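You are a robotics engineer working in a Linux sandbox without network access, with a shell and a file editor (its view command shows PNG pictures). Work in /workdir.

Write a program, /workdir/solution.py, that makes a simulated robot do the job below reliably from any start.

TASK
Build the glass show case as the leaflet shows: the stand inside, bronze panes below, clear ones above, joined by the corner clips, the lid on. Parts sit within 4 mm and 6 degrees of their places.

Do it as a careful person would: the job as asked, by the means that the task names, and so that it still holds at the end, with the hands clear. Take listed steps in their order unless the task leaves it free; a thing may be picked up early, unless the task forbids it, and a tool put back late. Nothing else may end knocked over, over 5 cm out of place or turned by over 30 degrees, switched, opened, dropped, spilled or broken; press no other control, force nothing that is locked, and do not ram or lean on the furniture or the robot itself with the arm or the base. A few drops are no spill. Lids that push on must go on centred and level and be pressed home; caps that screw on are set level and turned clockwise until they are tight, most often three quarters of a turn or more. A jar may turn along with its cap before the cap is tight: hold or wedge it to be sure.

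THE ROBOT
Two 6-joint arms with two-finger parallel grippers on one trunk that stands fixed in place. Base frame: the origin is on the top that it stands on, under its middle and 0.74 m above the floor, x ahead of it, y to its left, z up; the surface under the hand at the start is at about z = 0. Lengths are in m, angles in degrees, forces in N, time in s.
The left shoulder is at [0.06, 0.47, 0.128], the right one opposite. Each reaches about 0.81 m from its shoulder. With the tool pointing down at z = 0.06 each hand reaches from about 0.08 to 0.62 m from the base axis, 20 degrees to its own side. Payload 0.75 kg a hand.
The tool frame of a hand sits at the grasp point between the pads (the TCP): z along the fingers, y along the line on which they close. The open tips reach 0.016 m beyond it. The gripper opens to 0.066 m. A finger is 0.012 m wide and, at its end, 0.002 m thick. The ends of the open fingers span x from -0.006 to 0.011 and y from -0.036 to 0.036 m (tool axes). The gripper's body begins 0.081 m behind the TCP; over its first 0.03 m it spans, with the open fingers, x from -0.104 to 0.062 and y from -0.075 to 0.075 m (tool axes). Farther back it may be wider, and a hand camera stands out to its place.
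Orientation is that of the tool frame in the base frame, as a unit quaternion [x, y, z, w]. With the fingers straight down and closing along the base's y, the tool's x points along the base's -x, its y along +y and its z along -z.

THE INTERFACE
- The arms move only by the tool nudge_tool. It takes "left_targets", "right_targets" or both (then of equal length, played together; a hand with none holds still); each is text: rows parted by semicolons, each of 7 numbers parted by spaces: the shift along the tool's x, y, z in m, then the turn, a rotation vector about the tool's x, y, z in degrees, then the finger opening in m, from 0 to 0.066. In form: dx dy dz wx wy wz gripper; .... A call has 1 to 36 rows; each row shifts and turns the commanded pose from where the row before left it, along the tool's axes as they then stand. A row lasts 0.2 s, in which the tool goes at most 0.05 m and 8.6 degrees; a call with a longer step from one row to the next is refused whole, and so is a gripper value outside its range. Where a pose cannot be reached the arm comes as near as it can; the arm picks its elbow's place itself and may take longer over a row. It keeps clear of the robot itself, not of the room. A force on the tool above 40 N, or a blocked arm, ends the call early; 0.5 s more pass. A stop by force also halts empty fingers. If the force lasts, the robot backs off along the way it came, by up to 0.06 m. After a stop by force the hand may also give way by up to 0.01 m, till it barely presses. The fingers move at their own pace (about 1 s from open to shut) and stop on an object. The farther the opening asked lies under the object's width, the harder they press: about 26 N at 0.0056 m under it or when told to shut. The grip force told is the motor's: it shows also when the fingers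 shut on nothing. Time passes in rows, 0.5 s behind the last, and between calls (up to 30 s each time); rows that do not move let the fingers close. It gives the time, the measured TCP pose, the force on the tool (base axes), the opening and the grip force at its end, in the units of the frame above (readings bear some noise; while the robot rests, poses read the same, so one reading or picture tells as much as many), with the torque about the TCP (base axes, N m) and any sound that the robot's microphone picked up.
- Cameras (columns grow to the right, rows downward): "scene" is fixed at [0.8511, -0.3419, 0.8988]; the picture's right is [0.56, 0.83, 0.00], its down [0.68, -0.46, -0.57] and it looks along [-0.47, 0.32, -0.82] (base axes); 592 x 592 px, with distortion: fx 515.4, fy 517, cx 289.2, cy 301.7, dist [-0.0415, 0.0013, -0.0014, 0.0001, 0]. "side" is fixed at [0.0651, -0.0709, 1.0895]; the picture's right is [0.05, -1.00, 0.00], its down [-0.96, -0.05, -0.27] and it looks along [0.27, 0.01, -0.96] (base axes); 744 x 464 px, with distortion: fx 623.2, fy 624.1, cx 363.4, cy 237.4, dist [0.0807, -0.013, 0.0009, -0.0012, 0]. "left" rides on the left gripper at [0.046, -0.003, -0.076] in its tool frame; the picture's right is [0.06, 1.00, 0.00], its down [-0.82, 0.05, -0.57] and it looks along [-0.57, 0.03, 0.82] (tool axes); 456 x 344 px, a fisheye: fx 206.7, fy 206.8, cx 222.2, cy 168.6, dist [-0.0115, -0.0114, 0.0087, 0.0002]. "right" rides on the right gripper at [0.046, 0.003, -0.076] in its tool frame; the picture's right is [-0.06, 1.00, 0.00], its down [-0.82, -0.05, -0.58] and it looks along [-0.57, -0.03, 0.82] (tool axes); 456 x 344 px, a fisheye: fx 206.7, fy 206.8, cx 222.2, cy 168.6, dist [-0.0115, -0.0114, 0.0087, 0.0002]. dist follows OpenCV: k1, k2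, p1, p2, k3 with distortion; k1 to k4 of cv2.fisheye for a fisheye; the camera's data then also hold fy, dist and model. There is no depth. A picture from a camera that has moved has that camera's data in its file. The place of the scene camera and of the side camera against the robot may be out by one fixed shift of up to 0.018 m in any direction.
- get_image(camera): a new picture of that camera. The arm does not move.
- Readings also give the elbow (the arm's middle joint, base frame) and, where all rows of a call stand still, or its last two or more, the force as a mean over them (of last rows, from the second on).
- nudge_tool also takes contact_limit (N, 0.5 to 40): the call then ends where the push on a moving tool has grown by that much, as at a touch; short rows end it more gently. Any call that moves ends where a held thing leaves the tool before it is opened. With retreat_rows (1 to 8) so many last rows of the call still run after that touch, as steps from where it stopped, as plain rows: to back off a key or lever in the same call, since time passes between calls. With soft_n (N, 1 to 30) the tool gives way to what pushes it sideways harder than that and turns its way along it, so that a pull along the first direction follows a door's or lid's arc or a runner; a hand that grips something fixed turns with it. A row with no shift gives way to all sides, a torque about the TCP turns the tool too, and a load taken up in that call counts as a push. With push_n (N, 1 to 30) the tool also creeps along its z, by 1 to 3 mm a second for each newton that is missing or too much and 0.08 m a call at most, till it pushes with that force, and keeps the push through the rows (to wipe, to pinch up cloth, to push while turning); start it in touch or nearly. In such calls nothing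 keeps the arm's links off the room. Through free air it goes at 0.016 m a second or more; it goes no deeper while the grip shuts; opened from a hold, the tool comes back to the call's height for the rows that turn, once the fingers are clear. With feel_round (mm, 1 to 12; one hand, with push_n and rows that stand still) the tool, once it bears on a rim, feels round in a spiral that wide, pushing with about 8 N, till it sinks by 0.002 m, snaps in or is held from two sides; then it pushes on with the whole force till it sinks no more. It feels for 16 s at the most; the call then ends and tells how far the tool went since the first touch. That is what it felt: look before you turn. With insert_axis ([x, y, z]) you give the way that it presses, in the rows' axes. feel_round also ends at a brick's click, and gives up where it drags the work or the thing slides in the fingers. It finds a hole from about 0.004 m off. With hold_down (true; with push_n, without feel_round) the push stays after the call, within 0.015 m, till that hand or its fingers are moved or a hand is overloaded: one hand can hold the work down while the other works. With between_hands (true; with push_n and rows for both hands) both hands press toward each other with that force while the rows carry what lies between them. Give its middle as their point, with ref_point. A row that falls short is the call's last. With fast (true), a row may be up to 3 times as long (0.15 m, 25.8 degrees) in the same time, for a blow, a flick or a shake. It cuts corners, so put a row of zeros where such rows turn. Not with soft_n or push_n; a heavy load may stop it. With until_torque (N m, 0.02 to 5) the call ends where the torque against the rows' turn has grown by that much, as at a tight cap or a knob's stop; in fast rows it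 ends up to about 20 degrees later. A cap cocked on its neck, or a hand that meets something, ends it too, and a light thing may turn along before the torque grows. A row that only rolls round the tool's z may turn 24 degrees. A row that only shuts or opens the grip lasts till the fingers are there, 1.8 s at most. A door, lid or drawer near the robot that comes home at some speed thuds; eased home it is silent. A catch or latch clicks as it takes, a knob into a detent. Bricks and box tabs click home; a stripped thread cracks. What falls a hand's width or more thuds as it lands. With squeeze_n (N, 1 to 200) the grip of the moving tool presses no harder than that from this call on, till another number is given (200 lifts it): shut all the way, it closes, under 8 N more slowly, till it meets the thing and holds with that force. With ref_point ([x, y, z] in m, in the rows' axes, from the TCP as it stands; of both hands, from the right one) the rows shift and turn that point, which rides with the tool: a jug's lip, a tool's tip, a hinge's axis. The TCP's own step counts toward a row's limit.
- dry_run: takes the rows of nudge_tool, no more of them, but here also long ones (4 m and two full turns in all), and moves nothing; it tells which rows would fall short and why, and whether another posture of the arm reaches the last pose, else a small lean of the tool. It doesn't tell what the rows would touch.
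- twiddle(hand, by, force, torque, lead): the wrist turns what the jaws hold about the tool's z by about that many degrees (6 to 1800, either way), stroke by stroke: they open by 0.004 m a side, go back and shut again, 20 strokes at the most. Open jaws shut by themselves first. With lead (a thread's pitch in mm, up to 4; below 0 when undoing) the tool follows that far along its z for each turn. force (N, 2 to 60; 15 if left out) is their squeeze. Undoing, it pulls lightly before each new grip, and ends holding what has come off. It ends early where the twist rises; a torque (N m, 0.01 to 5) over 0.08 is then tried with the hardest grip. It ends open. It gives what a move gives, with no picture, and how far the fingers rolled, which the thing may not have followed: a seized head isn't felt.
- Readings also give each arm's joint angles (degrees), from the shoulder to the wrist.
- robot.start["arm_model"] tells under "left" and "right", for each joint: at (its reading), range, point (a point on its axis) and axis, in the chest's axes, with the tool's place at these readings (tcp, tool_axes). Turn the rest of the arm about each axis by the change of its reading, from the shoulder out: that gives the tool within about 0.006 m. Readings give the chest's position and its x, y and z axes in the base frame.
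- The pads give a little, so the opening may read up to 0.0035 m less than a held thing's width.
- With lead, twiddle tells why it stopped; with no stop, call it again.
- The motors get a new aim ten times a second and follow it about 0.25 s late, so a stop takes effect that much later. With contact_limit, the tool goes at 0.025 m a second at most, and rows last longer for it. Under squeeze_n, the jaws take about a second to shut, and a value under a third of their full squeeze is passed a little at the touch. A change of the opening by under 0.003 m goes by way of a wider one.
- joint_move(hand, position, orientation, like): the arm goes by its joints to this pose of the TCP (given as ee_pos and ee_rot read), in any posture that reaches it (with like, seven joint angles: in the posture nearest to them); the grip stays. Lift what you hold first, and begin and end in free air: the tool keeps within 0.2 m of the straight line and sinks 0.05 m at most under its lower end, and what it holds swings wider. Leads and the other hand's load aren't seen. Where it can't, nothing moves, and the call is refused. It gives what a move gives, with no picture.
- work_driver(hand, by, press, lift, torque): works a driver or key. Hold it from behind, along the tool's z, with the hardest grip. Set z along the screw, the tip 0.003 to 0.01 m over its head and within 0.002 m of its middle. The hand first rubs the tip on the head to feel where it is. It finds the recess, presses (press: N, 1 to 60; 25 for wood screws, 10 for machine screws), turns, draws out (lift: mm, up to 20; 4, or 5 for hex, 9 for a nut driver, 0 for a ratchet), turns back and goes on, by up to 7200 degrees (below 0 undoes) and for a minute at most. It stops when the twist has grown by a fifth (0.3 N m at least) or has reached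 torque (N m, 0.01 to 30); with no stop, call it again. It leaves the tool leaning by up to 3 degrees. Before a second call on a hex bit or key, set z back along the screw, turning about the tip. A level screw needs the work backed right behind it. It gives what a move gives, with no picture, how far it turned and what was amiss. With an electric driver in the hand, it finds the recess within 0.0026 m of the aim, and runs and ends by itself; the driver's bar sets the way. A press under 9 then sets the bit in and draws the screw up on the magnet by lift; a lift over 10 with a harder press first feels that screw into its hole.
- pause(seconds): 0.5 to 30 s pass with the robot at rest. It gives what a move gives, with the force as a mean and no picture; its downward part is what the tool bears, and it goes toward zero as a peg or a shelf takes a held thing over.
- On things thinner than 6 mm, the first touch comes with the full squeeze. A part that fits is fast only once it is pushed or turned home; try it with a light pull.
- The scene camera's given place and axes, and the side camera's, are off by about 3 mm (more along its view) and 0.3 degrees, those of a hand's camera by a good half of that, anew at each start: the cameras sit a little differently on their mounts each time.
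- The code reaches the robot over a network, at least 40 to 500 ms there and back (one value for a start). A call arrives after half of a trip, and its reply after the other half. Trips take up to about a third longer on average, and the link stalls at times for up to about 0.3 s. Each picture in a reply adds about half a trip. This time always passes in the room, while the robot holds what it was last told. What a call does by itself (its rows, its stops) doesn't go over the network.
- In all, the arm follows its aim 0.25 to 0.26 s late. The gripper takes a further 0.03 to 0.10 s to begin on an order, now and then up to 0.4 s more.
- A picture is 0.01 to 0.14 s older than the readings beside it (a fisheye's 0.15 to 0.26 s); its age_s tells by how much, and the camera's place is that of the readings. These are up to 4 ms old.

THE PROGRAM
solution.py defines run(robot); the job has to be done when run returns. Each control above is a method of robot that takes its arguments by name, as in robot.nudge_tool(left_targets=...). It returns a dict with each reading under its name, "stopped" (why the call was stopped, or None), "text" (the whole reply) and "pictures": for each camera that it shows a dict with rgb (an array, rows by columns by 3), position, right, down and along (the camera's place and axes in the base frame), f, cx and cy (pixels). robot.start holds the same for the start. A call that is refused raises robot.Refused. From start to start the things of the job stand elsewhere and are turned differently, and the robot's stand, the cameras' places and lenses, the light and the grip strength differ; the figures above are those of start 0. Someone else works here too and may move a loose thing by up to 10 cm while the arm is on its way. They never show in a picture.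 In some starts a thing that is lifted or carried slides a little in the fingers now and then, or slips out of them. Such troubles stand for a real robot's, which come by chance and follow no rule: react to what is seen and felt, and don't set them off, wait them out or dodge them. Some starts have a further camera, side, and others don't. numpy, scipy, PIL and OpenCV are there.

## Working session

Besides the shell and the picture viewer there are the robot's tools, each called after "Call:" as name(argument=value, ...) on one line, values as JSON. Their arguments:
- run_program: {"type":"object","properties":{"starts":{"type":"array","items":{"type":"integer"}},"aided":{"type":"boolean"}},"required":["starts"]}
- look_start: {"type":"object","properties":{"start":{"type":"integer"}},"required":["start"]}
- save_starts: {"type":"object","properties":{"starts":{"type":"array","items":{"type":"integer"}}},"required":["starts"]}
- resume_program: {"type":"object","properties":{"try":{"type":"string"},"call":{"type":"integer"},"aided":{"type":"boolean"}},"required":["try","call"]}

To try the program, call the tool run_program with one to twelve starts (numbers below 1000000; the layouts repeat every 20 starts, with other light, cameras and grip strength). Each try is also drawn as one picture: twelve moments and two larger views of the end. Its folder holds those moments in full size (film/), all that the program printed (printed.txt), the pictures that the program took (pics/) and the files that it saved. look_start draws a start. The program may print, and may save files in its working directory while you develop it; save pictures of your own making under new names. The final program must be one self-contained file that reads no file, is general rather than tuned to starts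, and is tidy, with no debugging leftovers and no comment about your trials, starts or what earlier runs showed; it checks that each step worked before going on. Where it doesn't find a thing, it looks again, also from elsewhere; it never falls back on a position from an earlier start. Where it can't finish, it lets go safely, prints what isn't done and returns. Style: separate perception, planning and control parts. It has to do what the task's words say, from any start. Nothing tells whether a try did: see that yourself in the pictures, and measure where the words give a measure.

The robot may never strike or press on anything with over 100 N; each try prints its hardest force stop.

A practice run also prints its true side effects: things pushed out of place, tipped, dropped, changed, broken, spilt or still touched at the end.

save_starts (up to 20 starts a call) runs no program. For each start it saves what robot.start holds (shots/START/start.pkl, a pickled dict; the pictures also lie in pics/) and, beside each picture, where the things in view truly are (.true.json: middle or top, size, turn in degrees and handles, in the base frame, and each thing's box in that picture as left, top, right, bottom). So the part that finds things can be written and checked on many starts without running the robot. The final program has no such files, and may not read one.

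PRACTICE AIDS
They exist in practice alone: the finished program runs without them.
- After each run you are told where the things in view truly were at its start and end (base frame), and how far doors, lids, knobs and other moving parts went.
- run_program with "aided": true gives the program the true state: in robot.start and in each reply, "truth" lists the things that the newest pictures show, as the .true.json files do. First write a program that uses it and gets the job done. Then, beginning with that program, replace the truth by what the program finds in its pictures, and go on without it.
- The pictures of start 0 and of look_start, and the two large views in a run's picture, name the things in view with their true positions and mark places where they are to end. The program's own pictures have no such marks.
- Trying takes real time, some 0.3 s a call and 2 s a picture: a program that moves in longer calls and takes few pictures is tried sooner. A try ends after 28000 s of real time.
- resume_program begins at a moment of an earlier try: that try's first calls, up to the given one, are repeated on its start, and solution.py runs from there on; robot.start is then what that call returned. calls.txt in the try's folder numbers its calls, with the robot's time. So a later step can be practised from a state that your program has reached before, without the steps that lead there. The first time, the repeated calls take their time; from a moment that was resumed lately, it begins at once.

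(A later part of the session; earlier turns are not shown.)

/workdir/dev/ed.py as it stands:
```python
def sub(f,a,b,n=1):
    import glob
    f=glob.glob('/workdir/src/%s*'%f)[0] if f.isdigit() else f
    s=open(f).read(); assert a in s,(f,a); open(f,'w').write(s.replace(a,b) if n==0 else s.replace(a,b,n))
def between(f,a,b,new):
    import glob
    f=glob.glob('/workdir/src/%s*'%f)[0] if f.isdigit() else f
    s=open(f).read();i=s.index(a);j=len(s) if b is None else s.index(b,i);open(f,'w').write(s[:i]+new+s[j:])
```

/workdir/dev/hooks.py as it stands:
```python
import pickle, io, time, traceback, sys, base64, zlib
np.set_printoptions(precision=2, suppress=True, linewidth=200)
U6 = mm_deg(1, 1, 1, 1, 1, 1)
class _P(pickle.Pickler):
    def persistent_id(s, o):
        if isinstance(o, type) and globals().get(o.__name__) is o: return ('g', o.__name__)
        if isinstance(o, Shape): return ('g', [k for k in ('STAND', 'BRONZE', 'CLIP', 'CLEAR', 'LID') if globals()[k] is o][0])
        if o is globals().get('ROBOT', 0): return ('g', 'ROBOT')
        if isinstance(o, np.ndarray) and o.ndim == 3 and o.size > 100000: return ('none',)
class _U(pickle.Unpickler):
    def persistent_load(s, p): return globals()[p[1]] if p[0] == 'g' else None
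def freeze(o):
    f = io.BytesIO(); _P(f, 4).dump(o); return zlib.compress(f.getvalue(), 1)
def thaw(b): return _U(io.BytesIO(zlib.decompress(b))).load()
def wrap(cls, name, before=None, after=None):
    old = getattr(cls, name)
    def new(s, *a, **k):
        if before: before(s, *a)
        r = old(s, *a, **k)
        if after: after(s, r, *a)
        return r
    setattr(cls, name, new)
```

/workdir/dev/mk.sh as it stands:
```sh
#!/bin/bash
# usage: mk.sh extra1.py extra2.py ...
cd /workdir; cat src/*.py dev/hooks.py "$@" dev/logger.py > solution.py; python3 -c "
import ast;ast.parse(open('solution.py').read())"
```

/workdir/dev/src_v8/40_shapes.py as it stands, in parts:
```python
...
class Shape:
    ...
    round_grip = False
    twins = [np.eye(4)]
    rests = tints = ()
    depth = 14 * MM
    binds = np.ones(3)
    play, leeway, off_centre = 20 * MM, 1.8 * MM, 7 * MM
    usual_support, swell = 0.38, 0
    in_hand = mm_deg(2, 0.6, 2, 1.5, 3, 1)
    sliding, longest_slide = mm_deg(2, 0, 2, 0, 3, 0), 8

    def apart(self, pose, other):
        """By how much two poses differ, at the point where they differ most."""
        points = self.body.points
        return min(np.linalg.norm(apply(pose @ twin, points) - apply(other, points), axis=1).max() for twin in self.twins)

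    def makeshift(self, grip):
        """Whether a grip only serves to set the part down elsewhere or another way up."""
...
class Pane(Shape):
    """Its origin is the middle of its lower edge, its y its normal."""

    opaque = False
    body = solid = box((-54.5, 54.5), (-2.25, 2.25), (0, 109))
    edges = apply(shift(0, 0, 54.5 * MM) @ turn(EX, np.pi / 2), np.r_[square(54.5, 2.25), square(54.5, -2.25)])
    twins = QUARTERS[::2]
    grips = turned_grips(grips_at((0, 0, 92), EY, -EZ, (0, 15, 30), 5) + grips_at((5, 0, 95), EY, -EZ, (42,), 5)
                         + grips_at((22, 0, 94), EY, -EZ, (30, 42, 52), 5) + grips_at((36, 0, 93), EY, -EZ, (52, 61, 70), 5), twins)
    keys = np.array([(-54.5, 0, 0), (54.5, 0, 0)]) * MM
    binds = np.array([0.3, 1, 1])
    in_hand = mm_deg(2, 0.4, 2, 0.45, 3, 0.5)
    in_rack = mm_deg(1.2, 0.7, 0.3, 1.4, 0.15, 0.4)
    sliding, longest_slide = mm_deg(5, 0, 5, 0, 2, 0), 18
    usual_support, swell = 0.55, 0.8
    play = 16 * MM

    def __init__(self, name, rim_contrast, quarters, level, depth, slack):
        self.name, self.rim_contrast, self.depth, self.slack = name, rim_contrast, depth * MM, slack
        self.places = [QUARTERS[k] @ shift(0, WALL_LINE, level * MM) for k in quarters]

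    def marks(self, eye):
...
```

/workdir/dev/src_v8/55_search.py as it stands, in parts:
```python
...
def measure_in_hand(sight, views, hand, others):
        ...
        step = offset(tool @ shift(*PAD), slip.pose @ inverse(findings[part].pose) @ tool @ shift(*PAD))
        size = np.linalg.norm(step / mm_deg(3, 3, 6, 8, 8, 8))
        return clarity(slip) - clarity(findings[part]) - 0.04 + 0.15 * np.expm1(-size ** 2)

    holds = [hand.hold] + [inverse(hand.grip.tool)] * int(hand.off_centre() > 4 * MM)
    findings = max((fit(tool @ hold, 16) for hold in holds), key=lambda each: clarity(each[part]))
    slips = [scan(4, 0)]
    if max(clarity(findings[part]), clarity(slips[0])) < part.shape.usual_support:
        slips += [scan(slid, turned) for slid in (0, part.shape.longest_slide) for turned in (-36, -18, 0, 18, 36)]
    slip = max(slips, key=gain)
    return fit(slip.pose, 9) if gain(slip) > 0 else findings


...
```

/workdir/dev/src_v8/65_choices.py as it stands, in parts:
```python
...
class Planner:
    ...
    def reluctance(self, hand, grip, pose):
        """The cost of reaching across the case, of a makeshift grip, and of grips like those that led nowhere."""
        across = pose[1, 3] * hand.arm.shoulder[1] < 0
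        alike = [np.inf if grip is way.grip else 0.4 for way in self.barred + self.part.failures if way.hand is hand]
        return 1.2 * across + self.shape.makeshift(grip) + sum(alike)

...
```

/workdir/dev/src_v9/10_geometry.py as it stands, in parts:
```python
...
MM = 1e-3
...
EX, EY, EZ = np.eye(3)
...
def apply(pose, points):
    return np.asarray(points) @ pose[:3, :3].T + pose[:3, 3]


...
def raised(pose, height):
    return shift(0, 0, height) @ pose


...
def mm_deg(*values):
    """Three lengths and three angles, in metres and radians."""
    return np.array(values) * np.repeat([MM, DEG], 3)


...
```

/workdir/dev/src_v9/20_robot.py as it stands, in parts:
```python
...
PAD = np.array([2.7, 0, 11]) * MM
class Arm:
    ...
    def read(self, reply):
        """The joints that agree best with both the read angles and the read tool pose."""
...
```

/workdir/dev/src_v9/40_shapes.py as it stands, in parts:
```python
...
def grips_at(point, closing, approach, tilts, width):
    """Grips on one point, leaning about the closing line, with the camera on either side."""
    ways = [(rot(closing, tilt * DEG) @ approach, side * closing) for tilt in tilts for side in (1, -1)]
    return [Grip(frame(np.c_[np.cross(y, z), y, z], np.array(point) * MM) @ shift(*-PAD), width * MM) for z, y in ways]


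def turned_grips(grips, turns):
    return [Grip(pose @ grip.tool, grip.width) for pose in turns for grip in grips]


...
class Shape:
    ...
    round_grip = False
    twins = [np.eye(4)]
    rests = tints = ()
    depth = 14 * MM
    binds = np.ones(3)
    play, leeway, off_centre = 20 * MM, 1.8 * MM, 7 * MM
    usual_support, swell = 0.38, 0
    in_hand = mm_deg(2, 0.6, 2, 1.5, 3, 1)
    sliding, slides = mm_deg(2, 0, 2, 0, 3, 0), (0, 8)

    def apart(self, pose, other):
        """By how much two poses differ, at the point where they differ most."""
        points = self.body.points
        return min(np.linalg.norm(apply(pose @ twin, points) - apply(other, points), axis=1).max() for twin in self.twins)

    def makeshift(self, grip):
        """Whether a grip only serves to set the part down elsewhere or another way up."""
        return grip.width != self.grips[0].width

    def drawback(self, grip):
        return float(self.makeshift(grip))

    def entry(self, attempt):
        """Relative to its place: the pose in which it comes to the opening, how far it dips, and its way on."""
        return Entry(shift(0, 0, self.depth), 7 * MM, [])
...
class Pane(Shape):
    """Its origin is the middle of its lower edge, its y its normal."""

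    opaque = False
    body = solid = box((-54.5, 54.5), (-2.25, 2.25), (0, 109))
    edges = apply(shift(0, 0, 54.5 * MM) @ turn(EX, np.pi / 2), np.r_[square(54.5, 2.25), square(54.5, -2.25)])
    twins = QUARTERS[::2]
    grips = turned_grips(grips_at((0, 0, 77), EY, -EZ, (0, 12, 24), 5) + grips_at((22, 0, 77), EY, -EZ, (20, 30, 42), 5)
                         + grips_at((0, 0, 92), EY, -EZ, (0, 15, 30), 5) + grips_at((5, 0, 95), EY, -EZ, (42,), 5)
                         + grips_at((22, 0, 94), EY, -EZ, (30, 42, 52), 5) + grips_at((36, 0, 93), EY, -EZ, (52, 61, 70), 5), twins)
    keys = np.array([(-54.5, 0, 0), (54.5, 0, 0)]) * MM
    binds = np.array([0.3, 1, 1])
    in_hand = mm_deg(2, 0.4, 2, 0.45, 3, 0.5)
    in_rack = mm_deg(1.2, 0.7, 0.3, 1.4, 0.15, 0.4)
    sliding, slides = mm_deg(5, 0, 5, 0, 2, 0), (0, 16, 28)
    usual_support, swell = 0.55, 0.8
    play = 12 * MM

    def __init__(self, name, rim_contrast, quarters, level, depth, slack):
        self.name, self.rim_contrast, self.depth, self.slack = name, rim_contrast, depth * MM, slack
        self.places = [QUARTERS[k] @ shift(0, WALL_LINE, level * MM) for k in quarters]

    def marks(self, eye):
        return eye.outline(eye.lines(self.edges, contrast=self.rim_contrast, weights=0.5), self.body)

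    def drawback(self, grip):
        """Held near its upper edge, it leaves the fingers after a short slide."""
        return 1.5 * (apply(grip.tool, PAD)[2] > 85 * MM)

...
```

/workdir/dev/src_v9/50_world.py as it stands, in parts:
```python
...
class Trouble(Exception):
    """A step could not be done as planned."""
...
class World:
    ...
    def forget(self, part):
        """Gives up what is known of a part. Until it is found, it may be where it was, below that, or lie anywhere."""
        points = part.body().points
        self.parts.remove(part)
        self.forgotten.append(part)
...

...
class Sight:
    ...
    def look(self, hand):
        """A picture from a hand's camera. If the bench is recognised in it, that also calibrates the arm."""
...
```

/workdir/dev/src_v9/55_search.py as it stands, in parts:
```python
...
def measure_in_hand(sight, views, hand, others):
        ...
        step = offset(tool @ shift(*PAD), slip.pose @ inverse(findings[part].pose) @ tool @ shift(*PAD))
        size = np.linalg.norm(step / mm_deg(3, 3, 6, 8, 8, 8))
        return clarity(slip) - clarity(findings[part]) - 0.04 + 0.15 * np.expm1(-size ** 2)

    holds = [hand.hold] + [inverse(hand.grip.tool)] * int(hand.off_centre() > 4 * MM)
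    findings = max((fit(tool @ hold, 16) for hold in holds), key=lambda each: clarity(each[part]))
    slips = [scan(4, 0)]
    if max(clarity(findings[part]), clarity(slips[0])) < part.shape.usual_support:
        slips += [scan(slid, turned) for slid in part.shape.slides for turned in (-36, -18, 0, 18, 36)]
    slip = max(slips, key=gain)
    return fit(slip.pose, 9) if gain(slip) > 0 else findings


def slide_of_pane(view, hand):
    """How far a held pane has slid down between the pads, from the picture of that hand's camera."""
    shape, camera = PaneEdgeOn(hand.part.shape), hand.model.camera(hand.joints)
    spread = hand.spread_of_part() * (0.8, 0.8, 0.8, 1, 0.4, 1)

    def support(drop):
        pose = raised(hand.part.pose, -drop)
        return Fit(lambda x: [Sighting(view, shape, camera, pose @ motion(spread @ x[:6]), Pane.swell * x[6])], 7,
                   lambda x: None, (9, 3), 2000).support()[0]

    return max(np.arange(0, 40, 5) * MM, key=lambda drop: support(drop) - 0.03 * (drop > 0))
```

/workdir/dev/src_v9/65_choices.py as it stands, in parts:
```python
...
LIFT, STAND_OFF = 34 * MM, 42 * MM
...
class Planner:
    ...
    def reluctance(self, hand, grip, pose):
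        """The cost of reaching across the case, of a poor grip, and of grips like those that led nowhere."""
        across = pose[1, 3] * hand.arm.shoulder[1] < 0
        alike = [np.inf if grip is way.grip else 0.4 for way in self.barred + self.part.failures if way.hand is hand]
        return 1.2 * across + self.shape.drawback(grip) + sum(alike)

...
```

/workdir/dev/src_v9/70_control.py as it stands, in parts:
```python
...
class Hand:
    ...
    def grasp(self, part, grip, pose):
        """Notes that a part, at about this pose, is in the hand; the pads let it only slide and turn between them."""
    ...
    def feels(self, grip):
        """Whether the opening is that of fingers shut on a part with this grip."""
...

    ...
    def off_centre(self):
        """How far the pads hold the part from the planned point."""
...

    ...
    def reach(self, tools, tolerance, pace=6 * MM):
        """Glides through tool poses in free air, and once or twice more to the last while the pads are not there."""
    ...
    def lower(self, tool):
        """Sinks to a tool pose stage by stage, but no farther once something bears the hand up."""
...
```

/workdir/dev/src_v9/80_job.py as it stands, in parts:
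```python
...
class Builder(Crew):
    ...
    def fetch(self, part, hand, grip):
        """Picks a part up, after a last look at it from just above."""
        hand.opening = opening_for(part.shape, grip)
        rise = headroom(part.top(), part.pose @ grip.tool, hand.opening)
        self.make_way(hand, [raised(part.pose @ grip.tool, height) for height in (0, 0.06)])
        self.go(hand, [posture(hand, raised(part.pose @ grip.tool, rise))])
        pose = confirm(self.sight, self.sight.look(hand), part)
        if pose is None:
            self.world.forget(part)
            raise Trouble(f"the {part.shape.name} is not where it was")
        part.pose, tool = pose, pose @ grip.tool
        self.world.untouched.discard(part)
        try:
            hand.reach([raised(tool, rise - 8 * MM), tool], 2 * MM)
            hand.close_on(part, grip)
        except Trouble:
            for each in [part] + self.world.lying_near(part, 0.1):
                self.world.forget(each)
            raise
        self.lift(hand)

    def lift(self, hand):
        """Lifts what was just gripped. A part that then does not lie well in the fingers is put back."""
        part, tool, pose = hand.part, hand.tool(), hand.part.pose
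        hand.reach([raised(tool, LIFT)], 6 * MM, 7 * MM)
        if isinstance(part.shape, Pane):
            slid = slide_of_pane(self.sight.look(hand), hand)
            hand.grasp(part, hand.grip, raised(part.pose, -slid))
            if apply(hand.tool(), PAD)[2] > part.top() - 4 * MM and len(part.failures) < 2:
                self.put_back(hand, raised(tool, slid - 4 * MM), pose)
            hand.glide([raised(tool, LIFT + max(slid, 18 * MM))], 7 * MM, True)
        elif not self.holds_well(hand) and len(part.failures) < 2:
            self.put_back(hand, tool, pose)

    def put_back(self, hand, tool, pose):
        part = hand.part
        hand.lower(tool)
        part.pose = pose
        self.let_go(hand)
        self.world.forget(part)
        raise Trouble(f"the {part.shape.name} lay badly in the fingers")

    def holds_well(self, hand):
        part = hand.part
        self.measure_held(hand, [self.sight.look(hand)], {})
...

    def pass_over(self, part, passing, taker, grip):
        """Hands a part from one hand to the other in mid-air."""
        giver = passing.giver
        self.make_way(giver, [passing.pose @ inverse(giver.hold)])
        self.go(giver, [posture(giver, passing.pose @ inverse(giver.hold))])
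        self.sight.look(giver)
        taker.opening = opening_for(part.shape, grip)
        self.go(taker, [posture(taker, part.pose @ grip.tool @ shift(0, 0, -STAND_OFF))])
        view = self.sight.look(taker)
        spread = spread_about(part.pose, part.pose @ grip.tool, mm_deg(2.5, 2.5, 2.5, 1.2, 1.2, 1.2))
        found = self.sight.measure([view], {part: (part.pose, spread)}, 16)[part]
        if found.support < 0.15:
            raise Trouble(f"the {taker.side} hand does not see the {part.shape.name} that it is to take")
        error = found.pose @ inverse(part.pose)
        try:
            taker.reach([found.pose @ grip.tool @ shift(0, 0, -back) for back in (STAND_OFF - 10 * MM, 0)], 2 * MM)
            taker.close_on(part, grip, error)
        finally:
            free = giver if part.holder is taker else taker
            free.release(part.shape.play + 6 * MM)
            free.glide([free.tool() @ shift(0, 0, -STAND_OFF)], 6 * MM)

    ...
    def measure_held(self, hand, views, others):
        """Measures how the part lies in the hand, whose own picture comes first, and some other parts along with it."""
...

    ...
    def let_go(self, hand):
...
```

```bash
cd /workdir; sed -n 1,184p src/55_search.py
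```

```text
def ground_under(points):
    """The height of the board or the table under each point."""
    low, high = BENCH.RIM.min(0)[:2], BENCH.RIM.max(0)[:2]
    return BOARD_TOP * ((points[..., :2] > low) & (points[..., :2] < high)).all(-1)


def settled(shape, pose):
    """A pose that stands on z = 0, raised and tilted until it rests on the board, the table or both."""
    points = shape.body.at(pose).points
    feet = points[points[:, 2] < MM]
    feet = (feet + np.linspace(0, 1, 25)[:, None, None, None] * (feet[:, None] - feet)).reshape(-1, 3)
    heights, middle = ground_under(feet), feet.mean(0) * (1, 1, 0)
    if np.ptp(heights) == 0:
        return raised(pose, heights[0])
    rows = np.c_[(feet - middle)[:, :2], np.ones(len(feet))]
    along_x, along_y, height = linprog((0, 0, 1), -rows, -heights, bounds=[(-0.4, 0.4)] * 2 + [(0, None)]).x
    return raised(about(middle, motion(np.array([0, 0, 0, along_y, -along_x, 0]))), height) @ pose


class Clues:
    """What the colours in one picture tell about loose parts, where nothing known is in the way."""

    PALETTE = np.array([GREY, TAN, GREEN, BROWN, BRASS], np.float32)
    IN_SHADE = np.array([(0.2, 0.05), (0.08, 0.01), (0, 0), (0, 0), (0, 0)], np.float32)
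    STRIDE = 2

    def __init__(self, view, known):
        self.view, self.eye = view, view.pose[:3, 3]
        found, light = tints(view.smooth), view.smooth.mean(-1) + 10
        self.lightness = light / np.percentile(np.r_[light[np.linalg.norm(found - TAN, axis=-1) < 0.15], 160], 70)
        shade = np.clip(-np.log(self.lightness), -0.2, 1.1)[..., None, None]
        self.distances = np.linalg.norm(found[..., None, :] - self.PALETTE - shade * self.IN_SHADE, axis=-1)
        pixels = np.stack(np.meshgrid(*(np.arange(0.5, size, self.STRIDE) for size in view.size)), -1)
        rays = view.rays(pixels)
        self.floor = self.eye - rays * self.eye[2] / np.minimum(rays[..., 2:], -1e-3)
        self.open = (np.abs(self.floor[..., :2]) < BENCH.TABLE).all(-1) & view.inside(pixels)
        glaring = (view.smooth[::self.STRIDE, ::self.STRIDE, 1] + 10) / view.gains[1] > 255
        self.open &= ~(glaring & (ground_under(self.floor + rays * BOARD_TOP / np.minimum(rays[..., 2:], -1e-3)) > 0))
        if view.blockers is not None:
            self.cover(view.blockers.at(view.pose))
        self.cover(known)

    def cover(self, body):
        self.open[self.open] = ~body.hides(self.eye, self.floor[self.open], 2 * MM)

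    def evidence(self, shape):
        """For each pixel, from -1 to 1, whether it has the shape's colours; and whether it counts at all."""
        own = np.isin(self.PALETTE[:, 0], np.float32(shape.tints)[:, 0])
        margin = self.distances[..., ~own].min(-1) - self.distances[..., own].min(-1)
        counts = cv2.resize(self.open.astype(np.float32), tuple(self.view.size))
        return np.dstack([np.clip(np.minimum(margin, self.lightness - shape.darkest) / 0.1, -1, 1) * counts, counts])

    def on_level(self, evidence, points):
        pixels = self.view.project(points)
        return self.view.colours(pixels, evidence) * self.view.inside(pixels)[..., None]

    def shadow(self, body, centre, cell, half):
        """The body's outline as the camera sees it, on a square grid that lies level about a centre."""
        rays = body.points - self.eye
        points = self.eye + rays * (centre[2] - self.eye[2]) / np.minimum(rays[:, 2:], -1e-3)
        cells = np.rint(16 * np.clip((points - centre)[:, :2] / cell + half, -999, 999)).astype(np.int32)
        image = np.zeros((2 * half + 1,) * 2, np.float32)
        for piece in np.split(cells, body.first_points[1:]):
            cv2.fillConvexPoly(image, cv2.convexHull(piece), 1, shift=4)
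        return 0.5 * (image + cv2.erode(image, np.ones((3, 3))))


def level_grid(centre, cell, half_x, half_y):
    x, y = np.meshgrid(np.arange(-half_x, half_x + 1), np.arange(-half_y, half_y + 1))
    return centre + cell * np.stack([x, y, 0 * x], -1)


class Search:
    """Looks for loose parts of one shape in some pictures: first by colour, then by outline, then by edges."""

    HALF, RANGE = 45, 16
    CONVINCING = 0.42

    def __init__(self, sight, clues, shape):
        self.sight, self.shape, self.clues = sight, shape, clues
        self.evidence = [each.evidence(shape) for each in clues]
        self.cell = np.ptp(shape.body.points, axis=0).max() / 30

    def spots(self, count):
        """The places where most of the shape's colour is seen."""
        cell, foot = 4 * MM, self.shape.body.points[self.shape.body.at(self.shape.rests[0]).points[:, 2] < MM]
        points = level_grid(np.zeros(3), cell, *(BENCH.TABLE / cell).astype(int))
        points[..., 2] = ground_under(points) + 16 * MM
        votes = sum(each.on_level(evidence, points) for each, evidence in zip(self.clues, self.evidence))
        votes = cv2.GaussianBlur(votes, (0, 0), 0.22 * np.ptp(foot[:, 0]) / cell)
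        share = votes[..., 0] / (votes[..., 1] + 0.6)
        peaks = (share == cv2.dilate(share, np.ones((7, 7)))) & (share > -0.2) & (votes[..., 0] + votes[..., 1] > 0.5)
        return points[peaks][np.argsort(-share[peaks])[:count]]

    def patches(self, centre, half):
        grid = level_grid(centre, self.cell, half, half)
        return [each.on_level(evidence, grid) for each, evidence in zip(self.clues, self.evidence)]

    def outlines(self, pose, centre):
        solid = self.shape.solid.at(pose)
        return [each.shadow(solid, centre, self.cell, self.HALF) for each in self.clues]

    def overlap(self, pose):
        """The sum of the evidence within the shape's outlines, and the area of these outlines that counts."""
        centre = self.shape.body.at(pose).points.mean(0)
        pairs = zip(self.patches(centre, self.HALF), self.outlines(pose, centre))
        return sum((patch * outline[..., None]).sum((0, 1)) for patch, outline in pairs) / 30 ** 2

    def poses(self, spot):
        """Poses near a spot whose outlines cover most of the colour, the best first."""
        patches = [np.ascontiguousarray(patch[..., 0]) for patch in self.patches(spot, self.HALF + self.RANGE)]
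        levels = np.unique(ground_under(spot + 20 * self.cell * NORMALS))
        found = []
        for level, (rest, turns) in itertools.product(levels, zip(self.shape.rests, self.shape.turns)):
            scores, poses = [], []
            for yaw in np.arange(0, turns, 10) * DEG:
                flat = shift(*spot[:2], 0) @ turn(EZ, yaw) @ rest
                outlines = self.outlines(raised(flat, level), spot)
                total = sum(cv2.matchTemplate(patch, outline, cv2.TM_CCORR) for patch, outline in zip(patches, outlines))
                _, score, _, cells = cv2.minMaxLoc(total)
                scores.append(score)
                poses.append(shift(*(np.array(cells) - self.RANGE) * self.cell, 0) @ flat)
            for index in np.flatnonzero(scores == maximum_filter1d(scores, 5, mode="wrap")):
                steps = 3 * MM * np.r_[[np.zeros(3)], NORMALS][:1 if len(levels) == 1 else 5]
                found += [settled(self.shape, shift(*step) @ poses[index]) for step in steps]
        ranked = sorted(found, key=lambda pose: -self.overlap(pose)[0])[:30]
        return [pose for index, pose in enumerate(ranked)
                if all(self.shape.apart(pose, other) > 6.5 * MM for other in ranked[:index])][:6]

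    def judge(self, pose, area=None):
        """The merit of a pose, mostly from the share of its edges that are seen, and the pose fitted to these edges."""
        part, points = Part(self.shape, pose), self.shape.body.at(pose).points
        views = [each.view for each in self.clues if each.view.sees(points).any()] or [self.clues[0].view]
        found = self.sight.measure(views, {part: (pose, part.lying_spread(2.5))}, 14)[part]
        evidence, own_area = self.overlap(found.pose)
        points = self.shape.body.at(found.pose).points
        floating = points[:, 2].min() > ground_under(points).max() + 6 * MM
        colour = max(-0.5, evidence / (area or own_area + 0.05))
        return found.support * found.count / (found.count + 15) + 0.13 * colour - 0.2 * floating, found.pose

    def best(self):
        """The likeliest part that is not yet known, or None. A pose that led nowhere more than once counts less."""
        for spot in self.spots(5):
            poses = self.poses(spot)
            evidence, area = self.overlap(poses[0])
            if evidence > 0.15 * area + 0.1:
                merits, poses = zip(*(self.judge(pose, area) for pose in poses))
                merits = np.array(merits) - [0.07 * len(self.sight.world.forgotten_at(self.shape, pose)[1:]) for pose in poses]
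                if merits.max() > self.CONVINCING:
                    return Part(self.shape, poses[merits.argmax()])
        return None


def standing_part(sight, views, shape):
    """A missing part that the pictures show in a place where it can be by now, or in a rack; or None."""
    world = sight.world
    places = world.open_places(shape) if BUILD_ORDER.index(shape) <= BUILD_ORDER.index(world.next_shape()) else []
    parts = [Part(shape, pose) for pose in places] + [Part(shape, pose, True) for pose in world.free_slots() if not shape.rests]
    spreads = [np.diag(2 * (shape.in_rack if part.racked else shape.slack)) for part in parts]
    findings = [(sight.measure(views, {part: (part.pose, spread)}, 14)[part], part) for part, spread in zip(parts, spreads)]
    for found, part in sorted(findings, key=lambda pair: -pair[0].support)[:1]:
        if found.support > 0.42 and found.count > 30:
            part.place, part.pose = None if part.racked else part.pose, found.pose
            return part
    return None


def find_missing(sight, views):
    """Adds to the world those of the missing parts that the pictures show."""
    world = sight.world
    clues = [Clues(view, world.known()) for view in views]
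    for shape in (LID, STAND, CLIP, BRONZE, CLEAR):
        while views and world.lacks(shape):
            part = (Search(sight, clues, shape).best() if shape.rests else None) or standing_part(sight, views, shape)
            if part is None:
                break
            world.add(part)
            for each in clues:
                each.cover(part.solid())
    if not world.lacking():
        world.unexplored = []


def confirm(sight, view, part):
```

```bash
cd /workdir; sed -n 1,59p src/50_world.py; sed -n 130,262p src/50_world.py
```

```text
# ======================================================================================
# Perception: what is where
# ======================================================================================

class Trouble(Exception):
    """A step could not be done as planned."""


class Hopeless(Exception):
    """The job cannot be finished."""


class Part:
    """One piece of the case. It is racked, lies about, is held, or is built in and then has a place."""

    def __init__(self, shape, pose, racked=False):
        self.shape, self.pose, self.racked = shape, pose, racked
        self.place = self.holder = None
        self.failures, self.recognised = [], True
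        self.tired = self.shifted = self.found_again = False

    def body(self):
        return self.shape.body.at(self.pose)

    def solid(self):
        return self.shape.solid.at(self.pose)

    def level(self):
        return self.body().points[:, 2].min()

    def top(self):
        return self.body().points[:, 2].max()

    def height_over(self, seat):
        return (apply(inverse(seat) @ self.pose, self.shape.keys) - self.shape.keys)[:, 2].max()

    def sideways_of(self, place):
        """How far its middle and its top are beside where they belong."""
        points = self.shape.body.points
        points = np.array([points.mean(0), points[points[:, 2] > points[:, 2].max() - MM].mean(0)])
        return np.linalg.norm((apply(self.pose, points) - apply(place, points))[:, :2], axis=1).max()

    def lying_spread(self, shifted):
        """The spread of its pose when it may have slid by some millimetres; on the board's edge it may also tilt."""
        points = self.body().points
        on_edge = np.ptp(ground_under(points + 4 * MM * NORMALS[:, None])) > 0
        sigmas = mm_deg(shifted, shifted, *((1, 2, 2) if on_edge else (0.5, 0.5, 0.5)), 5)
        return spread_about(self.pose, frame(None, points.mean(0)), sigmas)

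    def rest(self):
        """The index of the rest that is nearest to how it lies."""
        ups = np.array([[(rest @ twin)[2, :3] for twin in self.shape.twins] for rest in self.shape.rests])
        return (ups @ self.pose[2, :3]).max(1).argmax()


class World:
    """The parts that are known, and the space in which missing ones may be."""

    ANYWHERE = box((-300, 400), (-700, 700), (0, 75))
                and part.shape.body.at(part.place).hides(key, key[None] + MM * EZ, 3 * MM)[0]]

    def seat_for(self, shape, place):
        """The place, moved along with the parts that bear it as they now stand."""
        rows, misses = [np.diag(1 / mm_deg(5, 5, 5, 0.3, 0.3, 1.5))], [np.zeros(6)]
        for part, key in self.bearers(shape, place):
            weights = part.shape.binds[:, None] * part.place[:3, :3].T / (0.5 * MM)
            rows.append(weights @ swing([key - place[:3, 3]])[0])
            misses.append(weights @ (apply(part.pose @ inverse(part.place), key) - key))
        return nudged(place, np.linalg.lstsq(np.concatenate(rows), np.concatenate(misses), rcond=None)[0])


def find_base(view):
    """The robot's base frame within the case frame, from where the tan board lies on the green table; or None."""
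    cell, half = 0.004, 0.48
    x, y = np.meshgrid(np.arange(-0.45, 1.15, cell), np.arange(-0.85, 0.85, cell), indexing="ij")
    pixels = view.project(np.stack([x, y, np.full(x.shape, BOARD_TOP)], -1), view.read_pose)
    tan, green = (np.linalg.norm(tints(view.colours(pixels)) - tint, axis=-1) < 0.19 for tint in (TAN, GREEN))
    evidence = ((tan * 1.0 - green) * view.inside(pixels)).astype(np.float32)
    grid = np.stack(np.meshgrid(*[np.arange(-half, half, cell)] * 2, [0.0], indexing="ij"), -1)[:, :, 0]
    matches = []
    for yaw in np.arange(-44, 45, 2) * DEG:
        u, v, _ = np.moveaxis(grid @ rot(EZ, yaw), -1, 0)
        outside = np.maximum(np.abs(u - 0.03) - 0.165, np.abs(v) - 0.42)
        felt = np.maximum(np.abs(u), np.abs(v)) < 0.055
        template = ((outside < 0) * 1.0 - (outside >= 0) * (outside < 0.04) - 2.0 * felt).astype(np.float32)
        _, score, _, (column, row) = cv2.minMaxLoc(cv2.matchTemplate(evidence, template, cv2.TM_CCORR))
        matches.append((score / np.abs(template).sum(), x[row, 0] + half, y[0, column] + half, yaw))
    _, case_x, case_y, yaw = max(matches)
    base = inverse(shift(case_x, case_y, 0) @ turn(EZ, yaw))
    spread = mm_deg(12, 12, 12, *((2, 2, 2) if view.fisheye else (0.4, 0.4, 1.2)))
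    fit = Fit(lambda x: [Sighting(view, BENCH, motion(x * spread) @ base @ view.read_pose)], 6,
              lambda x: BENCH.hiders, (20, 6, 3), 3000)
    view.pose = motion(fit.x * spread) @ base @ view.read_pose
    step = fit.x * spread * (1, 1, 0, 0, 0, 1)
    return motion(step) @ base if fit.support()[0] > 0.3 else None


def locate_robot(robot):
    """The robot's base frame within the case frame, from the first picture in which the bench is recognised."""
    cameras = [camera for camera in ("scene", "side", *SIDES) if camera in robot.start["pictures"]]
    fresh = (robot.get_image(camera=camera)["pictures"][camera] for camera in cameras)
    for picture in itertools.chain((robot.start["pictures"][camera] for camera in cameras), fresh):
        base = find_base(View(picture))
        if base is not None:
            return base
    raise Hopeless("no camera shows the board with the plinth")


class Sight:
    """Takes pictures, works out where each was taken from, and measures parts in them."""

    VIEW_NOISE = mm_deg(0.5, 0.5, 0.5, 0.1, 0.1, 0.1)
    SEAT_NOISE = mm_deg(0.2, 0.2, 0.2, 0.03, 0.03, 0.03)

    def __init__(self, robot, world, hands):
        self.robot, self.world, self.hands = robot, world, hands

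    def look(self, hand):
        """A picture from a hand's camera. If the bench is recognised in it, that also calibrates the arm."""
        view = View(self.robot.get_image(camera=hand.side)["pictures"][hand.side], hand.lens.gains)
        if hand.part is None and hand.width > 0.02:
            self.find_seat(hand, view)
        view.hand = hand
        view.pose, view.spread, _ = hand.expect_camera(self.VIEW_NOISE)
        others = [other.outline() for other in self.hands if other is not hand]
        view.blockers = union([hand.in_own_sight(hand.width)] + [body.at(inverse(view.pose)) for body in others])
        if not self.find_camera(hand, view, self.VIEW_NOISE):
            self.find_camera(hand, view, 9 * self.VIEW_NOISE)
        return view

    def find_camera(self, hand, view, noise):
        """Fits the camera's pose to the landmarks; tells whether they were recognised."""
        landmarks, hiders = self.world.landmarks(), self.world.hiders()
        pose, spread, _ = forecast = hand.expect_camera(noise)
        doubt = view.doubt(spread, 0.2)
        reaches, tries, least = ((int(min(3 * doubt, 50)), 9, 3), 20000, (0.48, 100)) if doubt > 6 else ((7, 3), 600, (0.35, 15))
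        fit = Fit(lambda x: [Sighting(view, shape, pose @ motion(spread @ x), at) for shape, at in landmarks], 6,
                  lambda x: hiders, reaches, tries)
        recognised = np.greater(fit.support(), least).all()
        if recognised:
            view.pose, view.spread = pose @ motion(spread @ fit.x), spread @ np.linalg.cholesky(fit.covariance)
            hand.model.learn(forecast, fit, self.VIEW_NOISE)
            hand.carry()
        return recognised

    def find_seat(self, hand, view):
        model, shape = hand.model, Fingers(hand.width)
        seat, spread, _ = forecast = model.expect(model.seat, self.SEAT_NOISE)
        fit = Fit(lambda x: [Sighting(view, shape, seat @ motion(spread @ x))], 6, lambda x: None,
                  (14, 4) if np.abs(spread).max() > 1.2 * MM else (4,), 600)
        if fit.support()[0] > 0.6:
            model.learn(forecast, fit, self.SEAT_NOISE)

    def measure(self, views, guesses, reach=9):
        """Fits parts to pictures. guesses: for each part a pose, and its spread along the part's own axes.

        Gives for each part its pose, the share of its edges that were found and their number, also for the last view alone.
        """
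        parts = list(guesses)
        still = self.world.hiders(parts)
        riders = {view.hand.part: index for index, view in enumerate(views) if view.hand is not None}

        def poses(x):
            steps = x[len(views):].reshape(-1, 6)
            cameras = [view.pose @ motion(view.spread @ step) for view, step in zip(views, steps)]
            found = [pose @ motion(spread @ step) for (pose, spread), step in zip(guesses.values(), steps[len(views):])]
            return cameras, [cameras[riders[part]] @ inverse(views[riders[part]].pose) @ pose if part in riders else pose
                             for part, pose in zip(parts, found)]

        def layout(x):
            cameras, found = poses(x)
            return [Sighting(view, part.shape, camera, pose, part.shape.swell * blur)
                    for part, pose in zip(parts, found) for view, camera, blur in zip(views, cameras, x)]

        def hiders(x):
            return union([still] + [part.shape.solid.at(pose) for part, pose in zip(parts, poses(x)[1]) if part.shape.opaque])

        fit = Fit(layout, 7 * len(views) + 6 * len(parts), hiders, (reach, 5, 3) if reach > 9 else (reach, 3), 300 * reach)
        probes = np.arange(len(parts) * len(views)).reshape(len(parts), -1)
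        return {part: Finding(pose, *fit.support(own), fit.support(own[-1:])) for part, pose, own in zip(parts, poses(fit.x)[1], probes)}


Finding = collections.namedtuple("Finding", "pose support count in_last_view")


def spread_about(pose, pivot, sigmas):
    """The spread of a part's pose, in its own axes, from independent shifts and turns along a pivot's axes."""
    relative = inverse(pose) @ pivot
    rotation = relative[:3, :3]
    return np.block([[rotation, np.cross(relative[:3, 3], rotation.T).T], [np.zeros((3, 3)), rotation]]) * sigmas
```

```bash
cd /workdir; cat > /tmp/e.py <<'EOF'
exec(open('dev/ed.py').read())
sub('40','''    grips = turned_grips(grips_at((0, 0, 77), EY, -EZ, (0, 12, 24), 5) + grips_at((22, 0, 77), EY, -EZ, (20, 30, 42), 5)
                         + grips_at((0, 0, 92), EY''','''    grips = turned_grips(grips_at((0, 0, 92), EY''')
sub('40','''    def drawback(self, grip):
        return float(self.makeshift(grip))

''','')
sub('40','''    def drawback(self, grip):
        """Held near its upper edge, it leaves the fingers after a short slide."""
        return 1.5 * (apply(grip.tool, PAD)[2] > 85 * MM)

''','')
sub('40','sliding, slides = mm_deg(2, 0, 2, 0, 3, 0), (0, 8)','sliding, longest_slide = mm_deg(2, 0, 2, 0, 3, 0), 8')
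sub('40','sliding, slides = mm_deg(5, 0, 5, 0, 2, 0), (0, 16, 28)','sliding, longest_slide = mm_deg(5, 0, 5, 0, 2, 0), 18')
sub('40','    play = 12 * MM\n','    play, off_centre = 16 * MM, 8.5 * MM\n')
sub('55','for slid in part.shape.slides for','for slid in (0, part.shape.longest_slide) for')
sub('55','np.arange(0, 40, 5) * MM','np.arange(0, 30, 5) * MM')
sub('65','of a poor grip','of a makeshift grip')
sub('65','self.shape.drawback(grip)','self.shape.makeshift(grip)')
between('80','    def lift(self, hand):','    def pass_over(','''    def lift(self, hand):
        """Lifts what was just gripped, a pane first just clear of its slot. What lies badly in the fingers is put back."""
        part, tool, pose = hand.part, hand.tool(), hand.part.pose
        slotted = isinstance(part.shape, Pane)
        for height in (part.shape.depth + 7 * MM, LIFT) if slotted else (LIFT,):
            hand.reach([raised(tool, height)], 6 * MM, 7 * MM)
            if not self.holds_well(hand) and len(part.failures) < 2:
                hand.lower(raised(tool, slotted * (hand.off_centre() - 5 * MM)))
                part.pose = pose
                self.let_go(hand)
                self.world.forget(part)
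                raise Trouble(f"the {part.shape.name} lay badly in the fingers")

    def holds_well(self, hand):
        part, view = hand.part, self.sight.look(hand)
        if isinstance(part.shape, Pane):
            hand.grasp(part, hand.grip, raised(part.pose, -slide_of_pane(view, hand)))
            part.recognised = True
        else:
            self.measure_held(hand, [view], {})
        return hand.feels(hand.grip) and part.recognised and hand.off_centre() < part.shape.off_centre

''')
sub('80','''        except Trouble:
            part.failures.append(transfer)
''','''        except Trouble:
            again = any(np.allclose(earlier.goal, transfer.goal) for earlier in part.failures)
            part.tired = part.holder is not None and (part.tired or again)
            part.failures.append(transfer)
''')
EOF
python3 /tmp/e.py; diff -r dev/src_v8 src | grep -v "^[<>] *$" | sed -n '/40_shapes/,$p' | head -150; cat dev/paneplan.py
```

```text
diff -r dev/src_v8/40_shapes.py src/40_shapes.py
183c183
<     play = 16 * MM
---
>     play, off_centre = 16 * MM, 8.5 * MM
200a201,212
> class PaneEdgeOn:
>     """A pane as the hand that holds it sees it: a strip, whose ends tell most about how it lies."""
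>     ENDS = np.array([[(x, y, z) for y in (-1.6, 1.6)] for x, z in corners((-54.5, 54.5), (0, 109))]) * MM
>     def __init__(self, pane):
>         self.pane = pane
>     def marks(self, eye):
>         return self.pane.marks(eye) + eye.outline(eye.lines(self.ENDS, weights=7), self.pane.body)
diff -r dev/src_v8/50_world.py src/50_world.py
193,194c193,194
<         model, view.hand = hand.model, hand
<         view.pose, view.spread, gain = model.expect(lambda x: model.camera(hand.joints, x), self.VIEW_NOISE)
---
>         view.hand = hand
>         view.pose, view.spread, _ = hand.expect_camera(self.VIEW_NOISE)
196a197,202
>         if not self.find_camera(hand, view, self.VIEW_NOISE):
>             self.find_camera(hand, view, 9 * self.VIEW_NOISE)
>         return view
>     def find_camera(self, hand, view, noise):
>         """Fits the camera's pose to the landmarks; tells whether they were recognised."""
198,206c204,212
<         doubt = view.doubt(view.spread, 0.2)
<         fit = Fit(lambda x: [Sighting(view, shape, view.pose @ motion(view.spread @ x), pose) for shape, pose in landmarks], 6,
<                   lambda x: hiders, (int(min(2 * doubt, 50)), 9, 3) if doubt > 6 else (7, 3), 20000 if doubt > 6 else 600)
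<         support, count = fit.support()
<         view.located = support > (0.45 if doubt > 6 else 0.35) and count > (100 if doubt > 6 else 15)
<         if view.located:
<             view.pose = view.pose @ motion(view.spread @ fit.x)
<             view.spread = view.spread @ np.linalg.cholesky(fit.covariance)
<             model.learn(gain, fit)
---
>         pose, spread, _ = forecast = hand.expect_camera(noise)
>         doubt = view.doubt(spread, 0.2)
>         reaches, tries, least = ((int(min(3 * doubt, 50)), 9, 3), 20000, (0.48, 100)) if doubt > 6 else ((7, 3), 600, (0.35, 15))
>         fit = Fit(lambda x: [Sighting(view, shape, pose @ motion(spread @ x), at) for shape, at in landmarks], 6,
>                   lambda x: hiders, reaches, tries)
>         recognised = np.greater(fit.support(), least).all()
>         if recognised:
>             view.pose, view.spread = pose @ motion(spread @ fit.x), spread @ np.linalg.cholesky(fit.covariance)
>             hand.model.learn(forecast, fit, self.VIEW_NOISE)
208c214
<         return view
---
>         return recognised
212c218
<         seat, spread, gain = model.expect(model.seat, self.SEAT_NOISE)
---
>         seat, spread, _ = forecast = model.expect(model.seat, self.SEAT_NOISE)
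216c222
<             model.learn(gain, fit)
---
>             model.learn(forecast, fit, self.SEAT_NOISE)
diff -r dev/src_v8/55_search.py src/55_search.py
225,229c225,235
< def dangles(sight, view, hand):
<     """Whether a held pane, which the hand's camera sees edge on, has slid right down to the fingertips."""
<     part, pose = hand.part, view.pose @ inverse(hand.model.seat()) @ hand.hold
<     held, slid = (sight.measure([view], {part: (raised(pose, -drop), 0.6 * hand.spread_of_part())})[part] for drop in (0, 20 * MM))
<     return slid.support > held.support + 0.16
---
> def slide_of_pane(view, hand):
>     """How far a held pane has slid down between the pads, from the picture of that hand's camera."""
>     shape, camera = PaneEdgeOn(hand.part.shape), hand.model.camera(hand.joints)
>     spread = hand.spread_of_part() * (0.8, 0.8, 0.8, 1, 0.4, 1)
>     def support(drop):
>         pose = raised(hand.part.pose, -drop)
>         return Fit(lambda x: [Sighting(view, shape, camera, pose @ motion(spread @ x[:6]), Pane.swell * x[6])], 7,
>                    lambda x: None, (9, 3), 2000).support()[0]
>     return max(np.arange(0, 30, 5) * MM, key=lambda drop: support(drop) - 0.03 * (drop > 0))
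diff -r dev/src_v8/70_control.py src/70_control.py
62a63,65
>     def expect_camera(self, noise):
>         return self.model.expect(lambda x: self.model.camera(self.joints, x), noise)
213c216,217
<         for height in np.array([22, 15, 10, 5, 0]) * MM:
---
>         heights = np.array([22, 15, 10, 5, 0]) * MM
>         for height in heights[heights < self.tool()[2, 3] - tool[2, 3] - 4 * MM]:
diff -r dev/src_v8/80_job.py src/80_job.py
127c127
<         """Lifts what was just gripped. A part that then does not lie well in the fingers is put back."""
---
>         """Lifts what was just gripped, a pane first just clear of its slot. What lies badly in the fingers is put back."""
129,135c129,137
<         hand.reach([raised(tool, LIFT)], 6 * MM, 7 * MM)
<         if not self.holds_well(hand) and len(part.failures) < 2:
<             hand.lower(tool)
<             part.pose = pose
<             self.let_go(hand)
<             self.world.forget(part)
<             raise Trouble(f"the {part.shape.name} lay badly in the fingers")
---
>         slotted = isinstance(part.shape, Pane)
>         for height in (part.shape.depth + 7 * MM, LIFT) if slotted else (LIFT,):
>             hand.reach([raised(tool, height)], 6 * MM, 7 * MM)
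>             if not self.holds_well(hand) and len(part.failures) < 2:
>                 hand.lower(raised(tool, slotted * (hand.off_centre() - 5 * MM)))
>                 part.pose = pose
>                 self.let_go(hand)
>                 self.world.forget(part)
>                 raise Trouble(f"the {part.shape.name} lay badly in the fingers")
140,141c142,145
<             return not dangles(self.sight, view, hand)
<         self.measure_held(hand, [view], {})
---
>             hand.grasp(part, hand.grip, raised(part.pose, -slide_of_pane(view, hand)))
>             part.recognised = True
>         else:
>             self.measure_held(hand, [view], {})
328a333,334
>             again = any(np.allclose(earlier.goal, transfer.goal) for earlier in part.failures)
>             part.tired = part.holder is not None and (part.tired or again)
src=open('dev/monte.py').read().split("if __name__")[0];exec(src)
def g2(g):
    p=apply(g.tool,PAD)/MM;return '(%d,%d) %d%s'%(abs(round(p[0])),round(p[2]),round(np.degrees(np.arccos(-g.tool[2,2]))),'+' if g.tool[2,0]>0 else '-')
for seed in map(int,sys.argv[1:]):
    B=layout(seed);print('plinth',-B.world.base[:2,3])
    while (shape:=B.world.next_shape()) is not LID:
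        if shape.rests:
            p=B.world.spare(shape)[0];p.pose=p.place=B.world.open_places(shape)[0];continue
        p,t=B.plan(shape);h,g=(t.passing.giver,t.passing.grip) if t.passing else (t.hand,t.grip);P=Planner(B.world,B.hands,p)
        cl=[Room(hh,P.obstacles,opening_for(shape,gg)).clearance(hh.model.solve(q@gg.tool))/MM for hh,gg,q in((h,g,p.pose),(t.hand,t.grip,t.goal))]
        print('  ',shape.name,(p.pose[:2,3]/MM).round(),'->',(t.goal[:2,3]/MM).round(),h.side,g2(g),('then '+t.hand.side+' '+g2(t.grip)) if t.passing else '','cost %.1f'%t.cost,'clear %.0f %.0f'%tuple(cl),flush=True)
        p.pose=p.place=t.goal;p.racked=False
```

```bash
cd /workdir; sed -i 's/say(.  slide., r \/ MM, loud=r > 0)/say("  slide", r \/ MM, loud=r > 0)/' dev/logger.py; dev/mk.sh; timeout 400 python3 dev/paneplan.py 0 2>&1 | tail -12; rm -rf dev/src_v10; cp -r src dev/src_v10
```

```text
plinth [0.3 0. ]
   bronze pane [ 47. 175.] -> [ -0. -61.] left (22,94) 42-  cost 1.0 clear 10 25
   bronze pane [131. 175.] -> [ 0. 61.] left (0,92) 0-  cost 0.1 clear 16 31
   bronze pane [  5. 175.] -> [61. -0.] left (0,92) 15+  cost 0.1 clear 36 28
   bronze pane [ 89. 175.] -> [-61.   0.] left (0,92) 0-  cost 0.0 clear 39 31
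   clear pane [   5. -175.] -> [ -0. -61.] right (0,92) 15+  cost 0.2 clear 11 30
   clear pane [ 131. -175.] -> [61. -0.] right (22,94) 30-  cost 0.5 clear 11 11
   clear pane [  47. -175.] -> [-61.   0.] right (0,92) 15-  cost 0.3 clear 11 31
   clear pane [  89. -175.] -> [ 0. 61.] right (36,93) 52- then left (0,92) 15+ cost 2.5 clear 42 28
```

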